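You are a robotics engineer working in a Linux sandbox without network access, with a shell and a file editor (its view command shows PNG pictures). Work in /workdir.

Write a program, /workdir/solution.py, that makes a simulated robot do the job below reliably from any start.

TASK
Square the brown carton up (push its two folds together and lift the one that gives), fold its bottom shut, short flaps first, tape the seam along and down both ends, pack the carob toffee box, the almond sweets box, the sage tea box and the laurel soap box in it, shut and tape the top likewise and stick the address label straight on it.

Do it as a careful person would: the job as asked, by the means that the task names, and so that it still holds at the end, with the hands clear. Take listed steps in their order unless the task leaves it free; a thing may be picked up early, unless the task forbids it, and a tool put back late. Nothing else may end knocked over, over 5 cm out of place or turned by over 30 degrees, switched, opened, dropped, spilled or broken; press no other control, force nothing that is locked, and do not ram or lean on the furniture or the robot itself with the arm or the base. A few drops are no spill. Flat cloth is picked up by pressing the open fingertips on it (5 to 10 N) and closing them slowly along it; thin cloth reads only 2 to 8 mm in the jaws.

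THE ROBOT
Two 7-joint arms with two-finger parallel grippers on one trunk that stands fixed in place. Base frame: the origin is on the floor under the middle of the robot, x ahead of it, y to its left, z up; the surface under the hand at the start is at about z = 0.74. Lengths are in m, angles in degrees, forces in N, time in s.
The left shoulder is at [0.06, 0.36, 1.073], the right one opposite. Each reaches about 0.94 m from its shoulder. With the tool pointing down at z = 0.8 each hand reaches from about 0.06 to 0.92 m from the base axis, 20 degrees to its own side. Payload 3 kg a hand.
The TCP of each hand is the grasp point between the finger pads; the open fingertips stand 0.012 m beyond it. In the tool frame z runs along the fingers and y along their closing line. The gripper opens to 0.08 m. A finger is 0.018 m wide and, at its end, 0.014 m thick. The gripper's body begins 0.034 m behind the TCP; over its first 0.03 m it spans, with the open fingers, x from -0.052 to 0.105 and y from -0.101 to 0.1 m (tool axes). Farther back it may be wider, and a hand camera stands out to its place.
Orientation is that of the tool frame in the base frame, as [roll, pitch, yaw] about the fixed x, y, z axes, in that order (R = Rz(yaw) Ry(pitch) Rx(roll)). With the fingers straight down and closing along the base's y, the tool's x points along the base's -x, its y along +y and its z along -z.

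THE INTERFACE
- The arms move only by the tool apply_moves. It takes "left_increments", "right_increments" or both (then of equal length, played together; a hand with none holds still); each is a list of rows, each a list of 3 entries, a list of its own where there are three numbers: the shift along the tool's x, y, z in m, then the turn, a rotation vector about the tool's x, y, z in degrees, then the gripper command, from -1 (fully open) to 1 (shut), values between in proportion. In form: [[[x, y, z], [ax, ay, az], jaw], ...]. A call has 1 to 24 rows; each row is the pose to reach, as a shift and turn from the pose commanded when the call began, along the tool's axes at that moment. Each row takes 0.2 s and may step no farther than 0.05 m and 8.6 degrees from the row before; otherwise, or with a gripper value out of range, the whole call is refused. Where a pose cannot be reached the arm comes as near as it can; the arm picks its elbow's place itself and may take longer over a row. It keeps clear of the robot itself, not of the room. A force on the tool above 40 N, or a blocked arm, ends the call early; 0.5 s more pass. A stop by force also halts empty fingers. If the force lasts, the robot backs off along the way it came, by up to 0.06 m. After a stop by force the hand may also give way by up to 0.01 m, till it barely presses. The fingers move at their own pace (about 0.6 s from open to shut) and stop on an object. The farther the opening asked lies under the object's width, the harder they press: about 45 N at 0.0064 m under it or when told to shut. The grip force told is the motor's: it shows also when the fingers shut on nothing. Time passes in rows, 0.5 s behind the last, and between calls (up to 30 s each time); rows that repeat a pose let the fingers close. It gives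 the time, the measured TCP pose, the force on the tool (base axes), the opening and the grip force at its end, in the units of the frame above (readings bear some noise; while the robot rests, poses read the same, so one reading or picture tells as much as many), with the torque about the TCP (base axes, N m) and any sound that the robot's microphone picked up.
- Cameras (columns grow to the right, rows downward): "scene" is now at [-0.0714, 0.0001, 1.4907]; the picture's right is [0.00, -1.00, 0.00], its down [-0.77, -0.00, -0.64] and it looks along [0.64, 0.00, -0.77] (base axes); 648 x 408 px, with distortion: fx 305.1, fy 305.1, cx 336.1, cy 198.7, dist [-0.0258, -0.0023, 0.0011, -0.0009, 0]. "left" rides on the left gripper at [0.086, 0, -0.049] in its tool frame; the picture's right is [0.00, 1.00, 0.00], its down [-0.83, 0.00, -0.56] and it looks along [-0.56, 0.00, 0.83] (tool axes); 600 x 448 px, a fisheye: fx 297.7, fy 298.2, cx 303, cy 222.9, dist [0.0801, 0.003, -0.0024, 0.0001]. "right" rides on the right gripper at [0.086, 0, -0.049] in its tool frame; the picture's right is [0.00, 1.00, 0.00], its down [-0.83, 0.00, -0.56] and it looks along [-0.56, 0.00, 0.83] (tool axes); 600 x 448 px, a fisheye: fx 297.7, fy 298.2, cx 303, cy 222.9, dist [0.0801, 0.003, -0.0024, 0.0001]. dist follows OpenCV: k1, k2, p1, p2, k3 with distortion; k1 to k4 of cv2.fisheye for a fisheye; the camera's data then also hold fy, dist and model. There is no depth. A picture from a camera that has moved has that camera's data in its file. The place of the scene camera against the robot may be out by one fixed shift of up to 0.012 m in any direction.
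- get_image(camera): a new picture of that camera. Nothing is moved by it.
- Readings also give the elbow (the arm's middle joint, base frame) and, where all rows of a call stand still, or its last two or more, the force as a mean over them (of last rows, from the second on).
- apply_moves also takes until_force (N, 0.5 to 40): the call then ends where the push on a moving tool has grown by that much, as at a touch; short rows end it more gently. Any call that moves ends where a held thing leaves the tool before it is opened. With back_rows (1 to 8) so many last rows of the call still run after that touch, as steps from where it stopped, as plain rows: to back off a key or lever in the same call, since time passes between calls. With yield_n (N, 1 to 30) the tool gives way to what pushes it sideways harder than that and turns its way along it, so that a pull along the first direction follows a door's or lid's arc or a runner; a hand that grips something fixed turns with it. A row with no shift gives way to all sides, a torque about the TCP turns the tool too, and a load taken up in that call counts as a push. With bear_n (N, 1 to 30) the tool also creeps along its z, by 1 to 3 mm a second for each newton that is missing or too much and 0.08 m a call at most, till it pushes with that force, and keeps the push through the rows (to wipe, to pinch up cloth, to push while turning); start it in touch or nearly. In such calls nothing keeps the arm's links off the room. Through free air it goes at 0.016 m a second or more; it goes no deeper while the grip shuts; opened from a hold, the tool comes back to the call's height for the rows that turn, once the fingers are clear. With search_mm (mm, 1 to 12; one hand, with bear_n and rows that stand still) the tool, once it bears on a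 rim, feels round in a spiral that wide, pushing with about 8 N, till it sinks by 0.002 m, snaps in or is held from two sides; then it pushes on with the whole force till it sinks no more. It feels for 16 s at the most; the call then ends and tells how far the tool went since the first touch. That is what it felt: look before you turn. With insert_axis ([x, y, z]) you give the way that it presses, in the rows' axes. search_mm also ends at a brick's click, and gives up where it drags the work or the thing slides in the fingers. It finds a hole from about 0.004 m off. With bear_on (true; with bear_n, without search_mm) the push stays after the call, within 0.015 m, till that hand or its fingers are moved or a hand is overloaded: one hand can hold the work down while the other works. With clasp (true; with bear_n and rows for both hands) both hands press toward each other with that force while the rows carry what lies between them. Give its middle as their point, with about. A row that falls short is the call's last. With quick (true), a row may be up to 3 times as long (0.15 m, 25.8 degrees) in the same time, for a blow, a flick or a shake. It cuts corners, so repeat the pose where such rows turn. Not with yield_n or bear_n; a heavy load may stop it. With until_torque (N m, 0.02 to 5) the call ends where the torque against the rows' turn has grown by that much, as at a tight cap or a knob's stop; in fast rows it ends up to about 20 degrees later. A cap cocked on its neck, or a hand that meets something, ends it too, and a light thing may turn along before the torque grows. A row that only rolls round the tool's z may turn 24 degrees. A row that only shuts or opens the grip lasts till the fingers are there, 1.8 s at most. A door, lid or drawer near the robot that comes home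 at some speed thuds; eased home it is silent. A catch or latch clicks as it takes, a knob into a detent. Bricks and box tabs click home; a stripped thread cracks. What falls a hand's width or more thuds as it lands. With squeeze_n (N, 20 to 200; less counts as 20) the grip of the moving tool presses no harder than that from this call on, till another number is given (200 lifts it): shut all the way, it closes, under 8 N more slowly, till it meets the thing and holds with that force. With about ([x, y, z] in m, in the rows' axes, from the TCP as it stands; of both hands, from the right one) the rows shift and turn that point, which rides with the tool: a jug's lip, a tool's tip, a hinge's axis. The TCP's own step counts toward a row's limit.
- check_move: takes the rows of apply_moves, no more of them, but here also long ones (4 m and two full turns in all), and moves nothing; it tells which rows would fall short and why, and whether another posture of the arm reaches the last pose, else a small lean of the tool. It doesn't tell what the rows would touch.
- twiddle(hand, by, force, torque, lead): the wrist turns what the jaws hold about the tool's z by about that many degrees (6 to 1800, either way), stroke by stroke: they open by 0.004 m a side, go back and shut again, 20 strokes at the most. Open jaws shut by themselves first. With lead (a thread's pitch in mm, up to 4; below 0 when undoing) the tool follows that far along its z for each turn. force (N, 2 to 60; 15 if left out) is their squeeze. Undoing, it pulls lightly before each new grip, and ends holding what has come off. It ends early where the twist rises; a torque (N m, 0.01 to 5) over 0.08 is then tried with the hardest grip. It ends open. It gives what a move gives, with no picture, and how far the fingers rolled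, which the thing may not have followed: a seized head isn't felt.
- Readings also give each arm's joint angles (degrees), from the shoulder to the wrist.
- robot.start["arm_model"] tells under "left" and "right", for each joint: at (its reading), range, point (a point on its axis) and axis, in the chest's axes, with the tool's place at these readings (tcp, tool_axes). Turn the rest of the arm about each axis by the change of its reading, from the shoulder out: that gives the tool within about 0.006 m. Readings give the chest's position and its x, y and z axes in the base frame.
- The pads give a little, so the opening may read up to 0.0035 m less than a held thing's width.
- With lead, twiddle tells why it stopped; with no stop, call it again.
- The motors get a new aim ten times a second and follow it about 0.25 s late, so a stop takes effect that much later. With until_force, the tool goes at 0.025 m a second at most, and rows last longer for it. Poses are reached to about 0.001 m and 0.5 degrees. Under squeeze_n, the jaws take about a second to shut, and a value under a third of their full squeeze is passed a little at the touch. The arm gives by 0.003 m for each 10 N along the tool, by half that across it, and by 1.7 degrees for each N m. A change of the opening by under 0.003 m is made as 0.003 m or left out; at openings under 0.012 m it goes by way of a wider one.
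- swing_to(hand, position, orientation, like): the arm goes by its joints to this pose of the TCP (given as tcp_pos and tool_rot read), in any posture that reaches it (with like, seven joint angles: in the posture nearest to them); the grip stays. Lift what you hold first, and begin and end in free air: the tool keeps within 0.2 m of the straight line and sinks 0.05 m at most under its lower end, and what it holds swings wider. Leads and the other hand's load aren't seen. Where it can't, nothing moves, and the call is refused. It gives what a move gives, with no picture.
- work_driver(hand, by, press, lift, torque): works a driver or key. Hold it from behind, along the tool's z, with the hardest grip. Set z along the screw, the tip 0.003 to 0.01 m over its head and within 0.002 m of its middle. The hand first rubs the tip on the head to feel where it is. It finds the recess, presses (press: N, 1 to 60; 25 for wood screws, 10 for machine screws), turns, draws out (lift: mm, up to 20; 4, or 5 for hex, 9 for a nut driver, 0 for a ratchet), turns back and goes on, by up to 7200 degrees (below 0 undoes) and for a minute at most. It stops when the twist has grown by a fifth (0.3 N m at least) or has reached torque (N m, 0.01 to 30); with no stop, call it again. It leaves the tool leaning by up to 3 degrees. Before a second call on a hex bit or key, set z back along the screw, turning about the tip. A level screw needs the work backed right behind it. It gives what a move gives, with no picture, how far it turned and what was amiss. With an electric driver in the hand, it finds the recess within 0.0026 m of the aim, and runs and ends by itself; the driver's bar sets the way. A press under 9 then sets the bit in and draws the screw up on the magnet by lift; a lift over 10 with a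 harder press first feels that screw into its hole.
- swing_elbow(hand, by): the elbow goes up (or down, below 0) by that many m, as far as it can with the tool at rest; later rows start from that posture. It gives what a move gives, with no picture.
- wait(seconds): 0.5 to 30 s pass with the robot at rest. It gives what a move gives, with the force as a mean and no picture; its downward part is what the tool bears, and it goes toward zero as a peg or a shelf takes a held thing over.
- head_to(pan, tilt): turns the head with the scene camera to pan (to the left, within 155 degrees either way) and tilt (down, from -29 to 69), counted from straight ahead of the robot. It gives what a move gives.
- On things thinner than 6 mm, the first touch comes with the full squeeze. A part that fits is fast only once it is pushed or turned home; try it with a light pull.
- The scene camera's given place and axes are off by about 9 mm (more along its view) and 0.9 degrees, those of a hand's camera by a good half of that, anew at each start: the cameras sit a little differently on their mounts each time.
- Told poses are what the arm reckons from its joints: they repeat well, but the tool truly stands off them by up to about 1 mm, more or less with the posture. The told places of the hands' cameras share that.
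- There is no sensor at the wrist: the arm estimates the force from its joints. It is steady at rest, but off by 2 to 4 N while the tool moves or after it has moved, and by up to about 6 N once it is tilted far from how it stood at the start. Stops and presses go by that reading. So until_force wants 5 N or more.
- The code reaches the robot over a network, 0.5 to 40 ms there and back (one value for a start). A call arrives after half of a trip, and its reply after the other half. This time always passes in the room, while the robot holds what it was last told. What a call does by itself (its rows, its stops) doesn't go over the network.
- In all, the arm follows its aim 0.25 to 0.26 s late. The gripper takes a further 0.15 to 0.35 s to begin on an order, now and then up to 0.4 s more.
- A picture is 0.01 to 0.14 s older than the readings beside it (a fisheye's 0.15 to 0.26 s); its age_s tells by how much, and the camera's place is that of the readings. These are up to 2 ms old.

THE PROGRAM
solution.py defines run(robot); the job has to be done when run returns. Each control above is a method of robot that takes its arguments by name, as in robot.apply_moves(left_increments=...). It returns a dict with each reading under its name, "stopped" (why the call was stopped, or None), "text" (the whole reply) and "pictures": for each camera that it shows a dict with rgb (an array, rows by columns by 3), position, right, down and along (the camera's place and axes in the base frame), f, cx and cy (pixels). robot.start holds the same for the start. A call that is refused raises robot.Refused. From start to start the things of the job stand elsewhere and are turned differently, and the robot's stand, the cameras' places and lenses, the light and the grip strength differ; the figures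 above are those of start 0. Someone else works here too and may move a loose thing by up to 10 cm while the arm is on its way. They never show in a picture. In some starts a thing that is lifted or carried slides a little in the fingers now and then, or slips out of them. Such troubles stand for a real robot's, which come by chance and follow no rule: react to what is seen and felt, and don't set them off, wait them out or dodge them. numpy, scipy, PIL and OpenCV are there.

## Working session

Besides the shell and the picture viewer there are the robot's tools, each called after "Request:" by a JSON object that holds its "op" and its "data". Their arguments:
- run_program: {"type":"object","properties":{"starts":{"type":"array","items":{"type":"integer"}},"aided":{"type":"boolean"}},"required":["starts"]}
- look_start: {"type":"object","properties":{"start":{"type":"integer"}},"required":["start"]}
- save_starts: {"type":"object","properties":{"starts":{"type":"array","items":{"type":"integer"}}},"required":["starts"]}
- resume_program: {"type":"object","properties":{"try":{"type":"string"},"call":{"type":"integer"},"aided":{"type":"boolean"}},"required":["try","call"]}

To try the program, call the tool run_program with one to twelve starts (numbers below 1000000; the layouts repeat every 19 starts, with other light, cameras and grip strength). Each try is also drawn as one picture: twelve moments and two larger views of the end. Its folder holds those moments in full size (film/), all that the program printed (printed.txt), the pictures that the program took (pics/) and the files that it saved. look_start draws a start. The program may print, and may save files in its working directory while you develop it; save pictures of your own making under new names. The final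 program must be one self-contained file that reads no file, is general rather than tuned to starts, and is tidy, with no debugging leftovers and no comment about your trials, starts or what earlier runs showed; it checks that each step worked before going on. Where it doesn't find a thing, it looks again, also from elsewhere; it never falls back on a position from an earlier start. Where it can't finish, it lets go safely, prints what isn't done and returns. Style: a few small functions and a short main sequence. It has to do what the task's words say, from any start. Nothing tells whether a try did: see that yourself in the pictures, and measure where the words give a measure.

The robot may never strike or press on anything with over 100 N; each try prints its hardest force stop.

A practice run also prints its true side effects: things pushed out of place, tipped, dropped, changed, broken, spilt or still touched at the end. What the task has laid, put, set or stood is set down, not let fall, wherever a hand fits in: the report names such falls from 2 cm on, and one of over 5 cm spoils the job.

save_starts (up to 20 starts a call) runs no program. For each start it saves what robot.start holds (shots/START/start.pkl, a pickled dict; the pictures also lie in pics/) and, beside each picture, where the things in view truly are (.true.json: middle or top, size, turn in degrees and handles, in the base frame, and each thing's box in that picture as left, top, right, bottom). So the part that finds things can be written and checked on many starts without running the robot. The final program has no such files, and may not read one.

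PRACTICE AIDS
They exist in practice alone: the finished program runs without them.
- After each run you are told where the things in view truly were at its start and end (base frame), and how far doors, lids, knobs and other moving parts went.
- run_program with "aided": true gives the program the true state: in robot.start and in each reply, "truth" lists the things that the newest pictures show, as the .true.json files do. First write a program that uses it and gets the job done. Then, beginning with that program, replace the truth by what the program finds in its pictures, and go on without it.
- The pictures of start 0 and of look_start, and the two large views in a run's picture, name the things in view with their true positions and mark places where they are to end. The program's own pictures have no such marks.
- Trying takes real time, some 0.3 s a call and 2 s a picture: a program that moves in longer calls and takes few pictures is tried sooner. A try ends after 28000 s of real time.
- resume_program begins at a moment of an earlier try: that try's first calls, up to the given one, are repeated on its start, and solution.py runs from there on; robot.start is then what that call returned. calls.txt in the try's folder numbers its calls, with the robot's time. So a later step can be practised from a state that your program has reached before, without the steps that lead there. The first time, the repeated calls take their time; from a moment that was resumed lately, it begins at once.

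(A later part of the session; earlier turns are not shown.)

```bash
cd /workdir; cat src/job.py
```

```text
BOTTOM_UP, TOP_UP = partial(standing, ON_FLAPS, 0), partial(standing, ON_BOTTOM, 90)
UPRIGHT, SPLAYED, CREASED = (90, 0, 0, 0, 0), (90, -48, 0, -48, 0), (90, -46, 30, -46, 30)
HALF_SHUT, FOLDED, SHUT = (90, -46, 55, -46, 55), (90, 44, 86, 44, 86), (90, 90, 90, 90, 90)


def set_down(scene, steps, jaw, height, force):
    """Lowers what a hand holds till it stands, and lets go of it."""
    arms, hand = scene.arms, scene.holder
    arms.play(steps[:-1])
    arms.glide(hand, CREEP, steps[-1][hand], until_force=force)
    scene.hold()
    arms.play(releasing(hand, arms.aimed[hand], jaw, height))
    arms.settle()


def put_on_table(scene):
    """Puts the held box or tape gun at its place."""
    name, hand = scene.held, scene.holder
    scene.places[name] = scene.homes[name]
    grips = box_grips(scene.places[name]) if name in BOXES else [scene.places[name] @ GRIP]
    courses = [lowering(hand, hovering(grip, -0.001), CARRY) for grip in grips]
    set_down(scene, courses[scene.arms.ready(*courses)], 0.078 if name in BOXES else 0.05, 0.9, 10)
    scene.find(name, scene.view(hand))


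def let_go(scene):
    """After a mishap the hands back off and put down what they still hold."""
    scene.arms.back_off(scene.holder)
    if scene.held in scene.homes and scene.arms.width(scene.holder) < 0.012:
        scene.hold()
    if scene.held in scene.homes:
        put_on_table(scene)
    scene.arms.withdraw()


def insist(step, scene, *given):
    """Makes a step, and makes it again after a mishap."""
    for tries in range(7):
        try:
            if tries:
                let_go(scene)
            return step(scene, *given)
        except (Failed, ArithmeticError, LookupError, ValueError, cv2.error) as trouble:
            print(trouble)
    raise GivenUp


def finish(scene):
    try:
        insist(let_go, scene)
    except GivenUp:
        print("The hands could not be cleared.")


def nudge_box(scene, name):
    arms = scene.arms
    push = choose_nudge(arms, scene.table, name, scene.places[name])
    hands = [hand for steps in nudges(arms, name, scene.places[name], push) for hand in starts(steps)]

    def courses():
        return [nudging(hand, scene.places[name], BOXES[name], *push) for hand in hands]

    chosen = scene.at_thing(name, courses, *BOXES)
    arms.play(courses()[chosen])
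    arms.settle()
    scene.find(name, scene.view(hands[chosen]))


def free_box(scene, name):
    """Pushes a box to where a hand can take it, or slides the open carton away from the box."""
    arms = scene.arms
    if name not in arms.blocks:
        scene.find(name)
    for _ in range(4):
        if freedom(arms, name, scene.places[name]) > 0:
            return
        arms.withdraw()
        if scene.shape is TOP_UP and grip_room(arms.blocks["carton"], scene.places[name]) <= 0.008:
            slide_carton(scene, choose_aside(arms, scene.table, scene.carton, scene.places[name]))
        else:
            nudge_box(scene, name)


def take_box(scene, name, goal):
    """Picks a box up with a hand that can bring it to a goal, if possible without a change of posture."""
    def picking(hand, k):
        grip = box_grips(scene.places[name])[k]
        return grasping(hand, grip, 0.078) + lifting(hand, grip, CARRY)

    def easy(ways):
        return [(hand, k, rest) for hand, k, rest in ways
                if hand in handy(arms, scene.places[name]) and arms.plan(picking(hand, k) + rest, [name, "carton"])[0] > 0]

    arms = scene.arms
    ways = easy([(hand, k, lowering(hand, goal, CARRY)) for hand in HANDS for k in (0, 1)])
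    if not ways:
        arms.withdraw()
        ways = [(hand, k, []) for hand in HANDS if arms.plan(lowering(hand, goal, CARRY), [name, "carton"], -0.1)[0] > 0 for k in (0, 1)]
        ways = easy(ways) or ways
    check(ways, f"no hand can bring the {name} to its place")
    hand, k, _ = ways[scene.at_thing(name, lambda: [picking(hand, k) + rest for hand, k, rest in ways])]
    arms.play(picking(hand, k)[:-2], squeeze_n=20)
    check(abs(arms.width(hand) - BOXES[name][1]) < 0.006, f"the {name} is not in the hand")
    scene.hold(name, hand)
    scene.homes[name] = scene.places[name]
    arms.play(picking(hand, k)[-2:])


def park_box(scene, name, needed):
    for _ in range(3):
        free_box(scene, name)
        if clearance(needed, scene.arms.blocks[name]) > 0.012:
            return
        spot = choose_parking(scene.arms, scene.table, name, handy(scene.arms, scene.places[name]) or HANDS, needed, scene.bench)
        take_box(scene, name, box_grips(spot)[1])
        scene.homes[name] = spot
        put_on_table(scene)
    raise Failed(f"the {name} stays in the way")


def clear_boxes(scene, steps):
    """Parks the boxes that stand where the carton or the hands are to go."""
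    blocks, needed = scene.arms.blocks, np.vstack([scene.needed, low_down(swept(steps)) - [0, 0, 0, 0.008]])
    for name in sorted(set(BOXES) & set(blocks), key=lambda name: -grip_room(blocks_without(scene.arms, name), scene.places[name])):
        if clearance(needed, blocks[name]) < 0.012:
            insist(park_box, scene, name, needed)


def work(scene, courses, *states, goal=None, play=Arms.play):
    """Goes through one of some courses on the carton, then looks whether it is in one of the states that this leads to or as it was."""
    clear_boxes(scene, courses()[0])
    steps = scene.at_carton(courses)
    before = scene.shape, scene.angles
    scene.expect(scene.carton, before, *states)
    play(scene.arms, steps)
    scene.arms.settle()
    scene.expect(scene.carton if goal is None else goal, *states, before)
    scene.look()


def look_around(scene):
    scene.survey()
    scene.calibrate()
    scene.survey()


def choose_places(scene):
    """The weaker the jaws, the farther the tape gun has to lean over to press on the last wall without prying them open."""
    arms = scene.arms
    arms.play(way("right", EASY, arms.aimed["right"], jaw=0), squeeze_n=200)
    arms.settle()
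    lean = np.interp(arms.reading["right_gripper_force"], [16, 22], [78, 56])
    scene.bench, scene.lean = choose_bench(arms, scene.table, scene.places, lean)


def lay_out(scene):
    """Makes room, and drags the flat carton to where both hands can work on it."""
    arms = scene.arms
    goal, route = choose_opening(arms, scene.table, scene.carton, scene.bench), []
    for _ in range(7):
        if len(route) < 2 or not close(scene.carton, route[0], 0.03, 10):
            route = [scene.carton] if close(scene.carton, goal, 0.012, 4) else choose_route(arms, scene.table, scene.carton, goal)
            scene.needed = needed_room(route, scene.bench)
        if len(route) == 1:
            return
        route = route[1:]
        work(scene, lambda: drags(scene.carton, route[0]), (lying, [2]), goal=route[0])
    raise Failed("the carton does not follow the hands")


def roll(arms, steps):
    """Rolls the carton over, with the hands as much closer together as it takes to feel a firm hold."""
    def squeeze():
        return (arms.force("right") - arms.force("left")) @ line / 2

    line = unit(steps[3]["right"][:3, 3] - steps[3]["left"][:3, 3])
    arms.play(steps[:3])
    rest = squeeze()
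    arms.play(steps[3:4])
    closer = np.clip((13 + rest - squeeze()) / 4000, 0, 0.004) * line
    arms.play([{**step, "left": shifted(step["left"], closer), "right": shifted(step["right"], -closer)} for step in steps[3:]])


def rim(scene):
    return at_level(scene.carton, BOTTOM_RIM if scene.shape is BOTTOM_UP else TOP_RIM)


def slide_carton(scene, goal):
    """Slides the open carton to a place and pulls it square."""
    for _ in range(4):
        if close(scene.carton, goal, 0.012, 4) and abs(scene.angles[0] - 90) < 5:
            return
        work(scene, lambda: [both(carrying, rim(scene), at_level(goal, rim(scene)[2, 3]), scene.angles[0])],
             (scene.shape, (90, *scene.angles[1:])), goal=goal, play=partial(Arms.play, squeeze_n=20))
    raise Failed("the carton does not follow the hands")


def shove_back(scene):
    """Slides the carton back to its place if it was moved after its flaps were folded."""
    for _ in range(3):
        if not close(scene.carton, scene.bench, 0.025, 8):
            height = rim(scene)[2, 3] - 0.012
            work(scene, lambda: [both(shoving, at_level(scene.carton, height), at_level(scene.bench, height))],
                 (scene.shape, scene.angles), goal=scene.bench, play=roll)


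def square_up(scene):
    """Opens the flat carton into a tube and stands that bottom up."""
    def stroke():
        angle = scene.angles[0]
        if angle < 15:
            return lambda: [opening(scene.carton)], [(lying, [24]), (lying, [50])], Arms.play
        if angle < 63:
            return lambda: [overbending(scene.carton, scene.angles[0])], [(lying, [76]), (lying, [50])], Arms.play
        return lambda: standing_up(scene.carton, scene.angles[0]), [(BOTTOM_UP, UPRIGHT)], roll

    for _ in range(7):
        if scene.shape is BOTTOM_UP:
            return slide_carton(scene, scene.bench)
        courses, states, play = stroke()
        if any(scene.arms.plan(steps, ("carton", *BOXES), -0.1)[0] > 0 for steps in courses()):
            work(scene, courses, *states, play=play)
        else:
            scene.arms.withdraw()
            lay_out(scene)
    raise Failed("the carton does not stay square")


def turn_over(scene):
    for _ in range(5):
        if scene.shape is TOP_UP:
            return slide_carton(scene, scene.bench)
        quarter = int(scene.shape is on_end)
        state, goal = [((on_end, ()), scene.bench @ pose(-0.035 * X)), ((TOP_UP, UPRIGHT), scene.bench)][quarter]
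        work(scene, lambda: turning_over(scene.carton, scene.bench, quarter), state, goal=goal, play=roll)
    raise Failed("the carton does not turn over")


def splay(scene):
    work(scene, lambda: [both(splaying, rim(scene))], (scene.shape, SPLAYED))
    check(max(scene.angles[1::2]) < -30, "the long flaps do not stay out of the way")


def fold_short_flaps(scene):
    if scene.shape is BOTTOM_UP:
        work(scene, lambda: [both(creasing, rim(scene))], (scene.shape, CREASED))
    work(scene, lambda: [both(short_folding, rim(scene), 0.014 if scene.shape is BOTTOM_UP else 0.003)], (scene.shape, HALF_SHUT))
    check(min(scene.angles[2::2]) > 35 and abs(scene.angles[0] - 90) < 8, "the short flaps do not stay folded")


def fold_long_flaps(scene):
    work(scene, lambda: [long_folding(rim(scene), 96 if scene.shape is BOTTOM_UP else 91)], (scene.shape, FOLDED))
    check(min(scene.angles[1::2]) > 25, "the long flaps do not stay folded")


class Strip:
    """Leads the tape gun over the carton and feels with its roller where the walls and the top really are."""

    def __init__(self, arms, C, lean):
        self.arms, self.C, self.lean, self.grip, self.rest = arms, C, lean, GRIP, None

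    def play(self, *stages):
        for stage in stages:
            self.arms.play(taping(self.C, self.lean, self.grip)[stage])

    def roller(self):
        return placed(self.arms.aimed["right"] @ np.linalg.inv(self.grip), ROLLER)

    def senses(self):
        return np.r_[self.arms.force("right") / 1.5, np.array(self.arms.reading["right_torque"]) / 0.12, self.arms.width("right")]

    def push(self, normal):
        """The push on the roller, from force and torque; weak jaws that give way to it count as more of it."""
        normal, change = self.C[:3, :3] @ normal, self.senses() - self.rest
        each = np.r_[normal / 1.5, np.cross(self.roller() - self.arms.aimed["right"][:3, 3], normal) / 0.12]
        return change[:6] @ each / (each @ each) + 4000 * change[6]

    def feel(self, step, done, place):
        """Steps on till something is felt, and takes the roller to be at a place along that way then."""
        for _ in range(20):
            if done():
                axis = np.abs(unit(step))
                self.C = self.C @ pose(axis * (placed(np.linalg.inv(self.C), self.roller()) - place))
                return
            self.arms.play(way("right", CREEP, shifted(self.arms.aimed["right"], self.C[:3, :3] @ step)))
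        raise Failed("the tape gun does not meet the carton")

    def press(self, normal, stage):
        """Presses the roller on an end and rolls along that, then presses harder till tape is heard to come off the roll."""
        self.rest = self.senses()
        self.feel(-0.002 * normal, lambda: self.push(normal) > 6.5, 0.11 * normal)
        self.arms.heard = ""
        self.play(stage)
        if "rip" not in self.arms.heard:
            self.feel(-0.002 * normal, lambda: "rip" in self.arms.heard or self.push(normal) > 12, 0.11 * normal)
        return "rip" in self.arms.heard

    def lay(self):
        height = self.C[2, 3]
        self.play("near", "before")
        check(self.press(-X, "up"), "the tape does not stick")
        self.play("rim")
        self.feel(0.004 * Z, lambda: self.push(-X) < 3.5, 0.008)
        self.play("onto")
        self.feel(0.003 * Z, lambda: self.push(-X) < 4.5, 0.021)
        self.rest = self.senses()
        self.feel(-0.0015 * Z, lambda: self.push(Z) > 6, 0.0115)
        longer = self.C[2, 3] - height
        self.C, self.grip = hovering(self.C, -longer), pose(-longer * X) @ self.grip
        self.play("start", "along", "over")
        down = self.press(X, "down")
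        self.play("cut", "away")
        check(down, "the tape does not go down the end")

    def leave(self):
        """Takes the gun off the carton, outward first if it is beside that."""
        s, _, h = placed(np.linalg.inv(self.C), self.roller())
        out = shifted(self.arms.aimed["right"], 0.03 * np.sign(s) * (abs(s) > LONG) * self.C[:3, 0])
        if h < 0.08:
            self.arms.glide("right", SLOW, out, hovering(out, 0.1 - h))


def take_gun(scene):
    arms = scene.arms
    if "tape gun" not in arms.blocks:
        scene.find("tape gun")
    scene.at_thing("tape gun", lambda: [taking_gun(scene.places["tape gun"])])
    steps = taking_gun(scene.places["tape gun"])
    arms.play(steps[:-2], squeeze_n=200)
    check(0.018 < arms.width("right") < 0.026, "the tape gun is not in the hand")
    scene.hold("tape gun", "right", handle_distances(scene.view("right")))
    scene.homes.setdefault("tape gun", scene.places["tape gun"])
    arms.play(steps[-2:])
    scene.look_at_grip()


def tape(scene):
    shove_back(scene)
    take_gun(scene)
    scene.at_carton(lambda: [sum(taping(rim(scene), scene.lean).values(), [])])
    strip = Strip(scene.arms, rim(scene), scene.lean)
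    try:
        strip.lay()
    finally:
        strip.leave()
    scene.expect(scene.carton, (scene.shape, SHUT), (scene.shape, FOLDED))
    scene.arms.settle()
    scene.look()
    scene.seek("tape on the seam", partial(find_strip, C=rim(scene)), scene.view("scene"))
    scene.expect(scene.carton, (scene.shape, SHUT))


def return_gun(scene):
    if not scene.held:
        scene.find("tape gun")
        if close(scene.places["tape gun"], scene.homes["tape gun"], 0.045, 25):
            return
        take_gun(scene)
    put_on_table(scene)


def stow_gun(scene):
    """The tape gun is not needed again, so the job goes on even if it cannot be put back."""
    try:
        insist(return_gun, scene)
    except GivenUp:
        print("Not done: return gun")
        let_go(scene)


def pack_box(scene, name, end, under):
    def course():
        goal = at_level(scene.carton, max(0.8, TABLE + 0.01 + under + BOXES[name][2])) @ pose([end * 0.043, 0, 0], aim(-Z, -end * X))
        return lowering(scene.holder or "left", goal, CARRY)

    if name not in scene.arms.blocks:
        scene.find(name)
    if (np.abs(placed(np.linalg.inv(scene.carton), scene.places[name][:3, 3])[:2]) < [LONG, WIDE]).all():
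        return scene.arms.blocks.pop(name)
    free_box(scene, name)
    take_box(scene, name, course()[-1]["left"])
    set_down(scene, scene.at_carton(lambda: [course()]), 0.062, CARRY, 25)


def pack(scene):
    scene.arms.withdraw()
    scene.needed, stacks = scene.needed[:0], {1: 0, -1: 0}
    for name, end in zip(BOXES, (1, 1, -1, -1)):
        insist(pack_box, scene, name, end, stacks[end])
        stacks[end] += BOXES[name][2]


def recentre(scene):
    if not close(scene.carton, scene.bench, 0.025, 8):
        slide_carton(scene, scene.bench)


def take_label(scene):
    arms = scene.arms
    grips = [grip for grip in LABEL_GRIPS if any(arms.plan(sticking(F, grip), ["carton"])[0] > 0 for F in label_spots(scene.carton))]
    check(grips, "the hands cannot bring the label to the carton")
    grip = grips[scene.at_thing("label", lambda: [peeling(scene.places["label"], grip) for grip in grips])]
    arms.play(peeling(scene.places["label"], grip), squeeze_n=20)
    scene.hold("address label", "left", grip)


def stick_label(scene):
    if not scene.held:
        shove_back(scene)
        take_label(scene)
    scene.arms.play(scene.at_carton(lambda: [sticking(F, scene.grip) for F in label_spots(scene.carton)]))
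    scene.hold()
    scene.arms.settle()


def inspect_label(scene):
    def stuck(view):
        return next((L for L in (match_label(view, F) for F in label_spots(scene.carton)) if L is not None), None)

    scene.look()
    check(gap(scene.seek("label", stuck, scene.view("right")), scene.carton)[1] < 6, "the label does not sit straight on the carton")


STEPS = [look_around, choose_places, lay_out, square_up, splay, fold_short_flaps, fold_long_flaps, tape, return_gun, turn_over,
         splay, pack, recentre, fold_short_flaps, fold_long_flaps, tape, stow_gun, stick_label, inspect_label]
```

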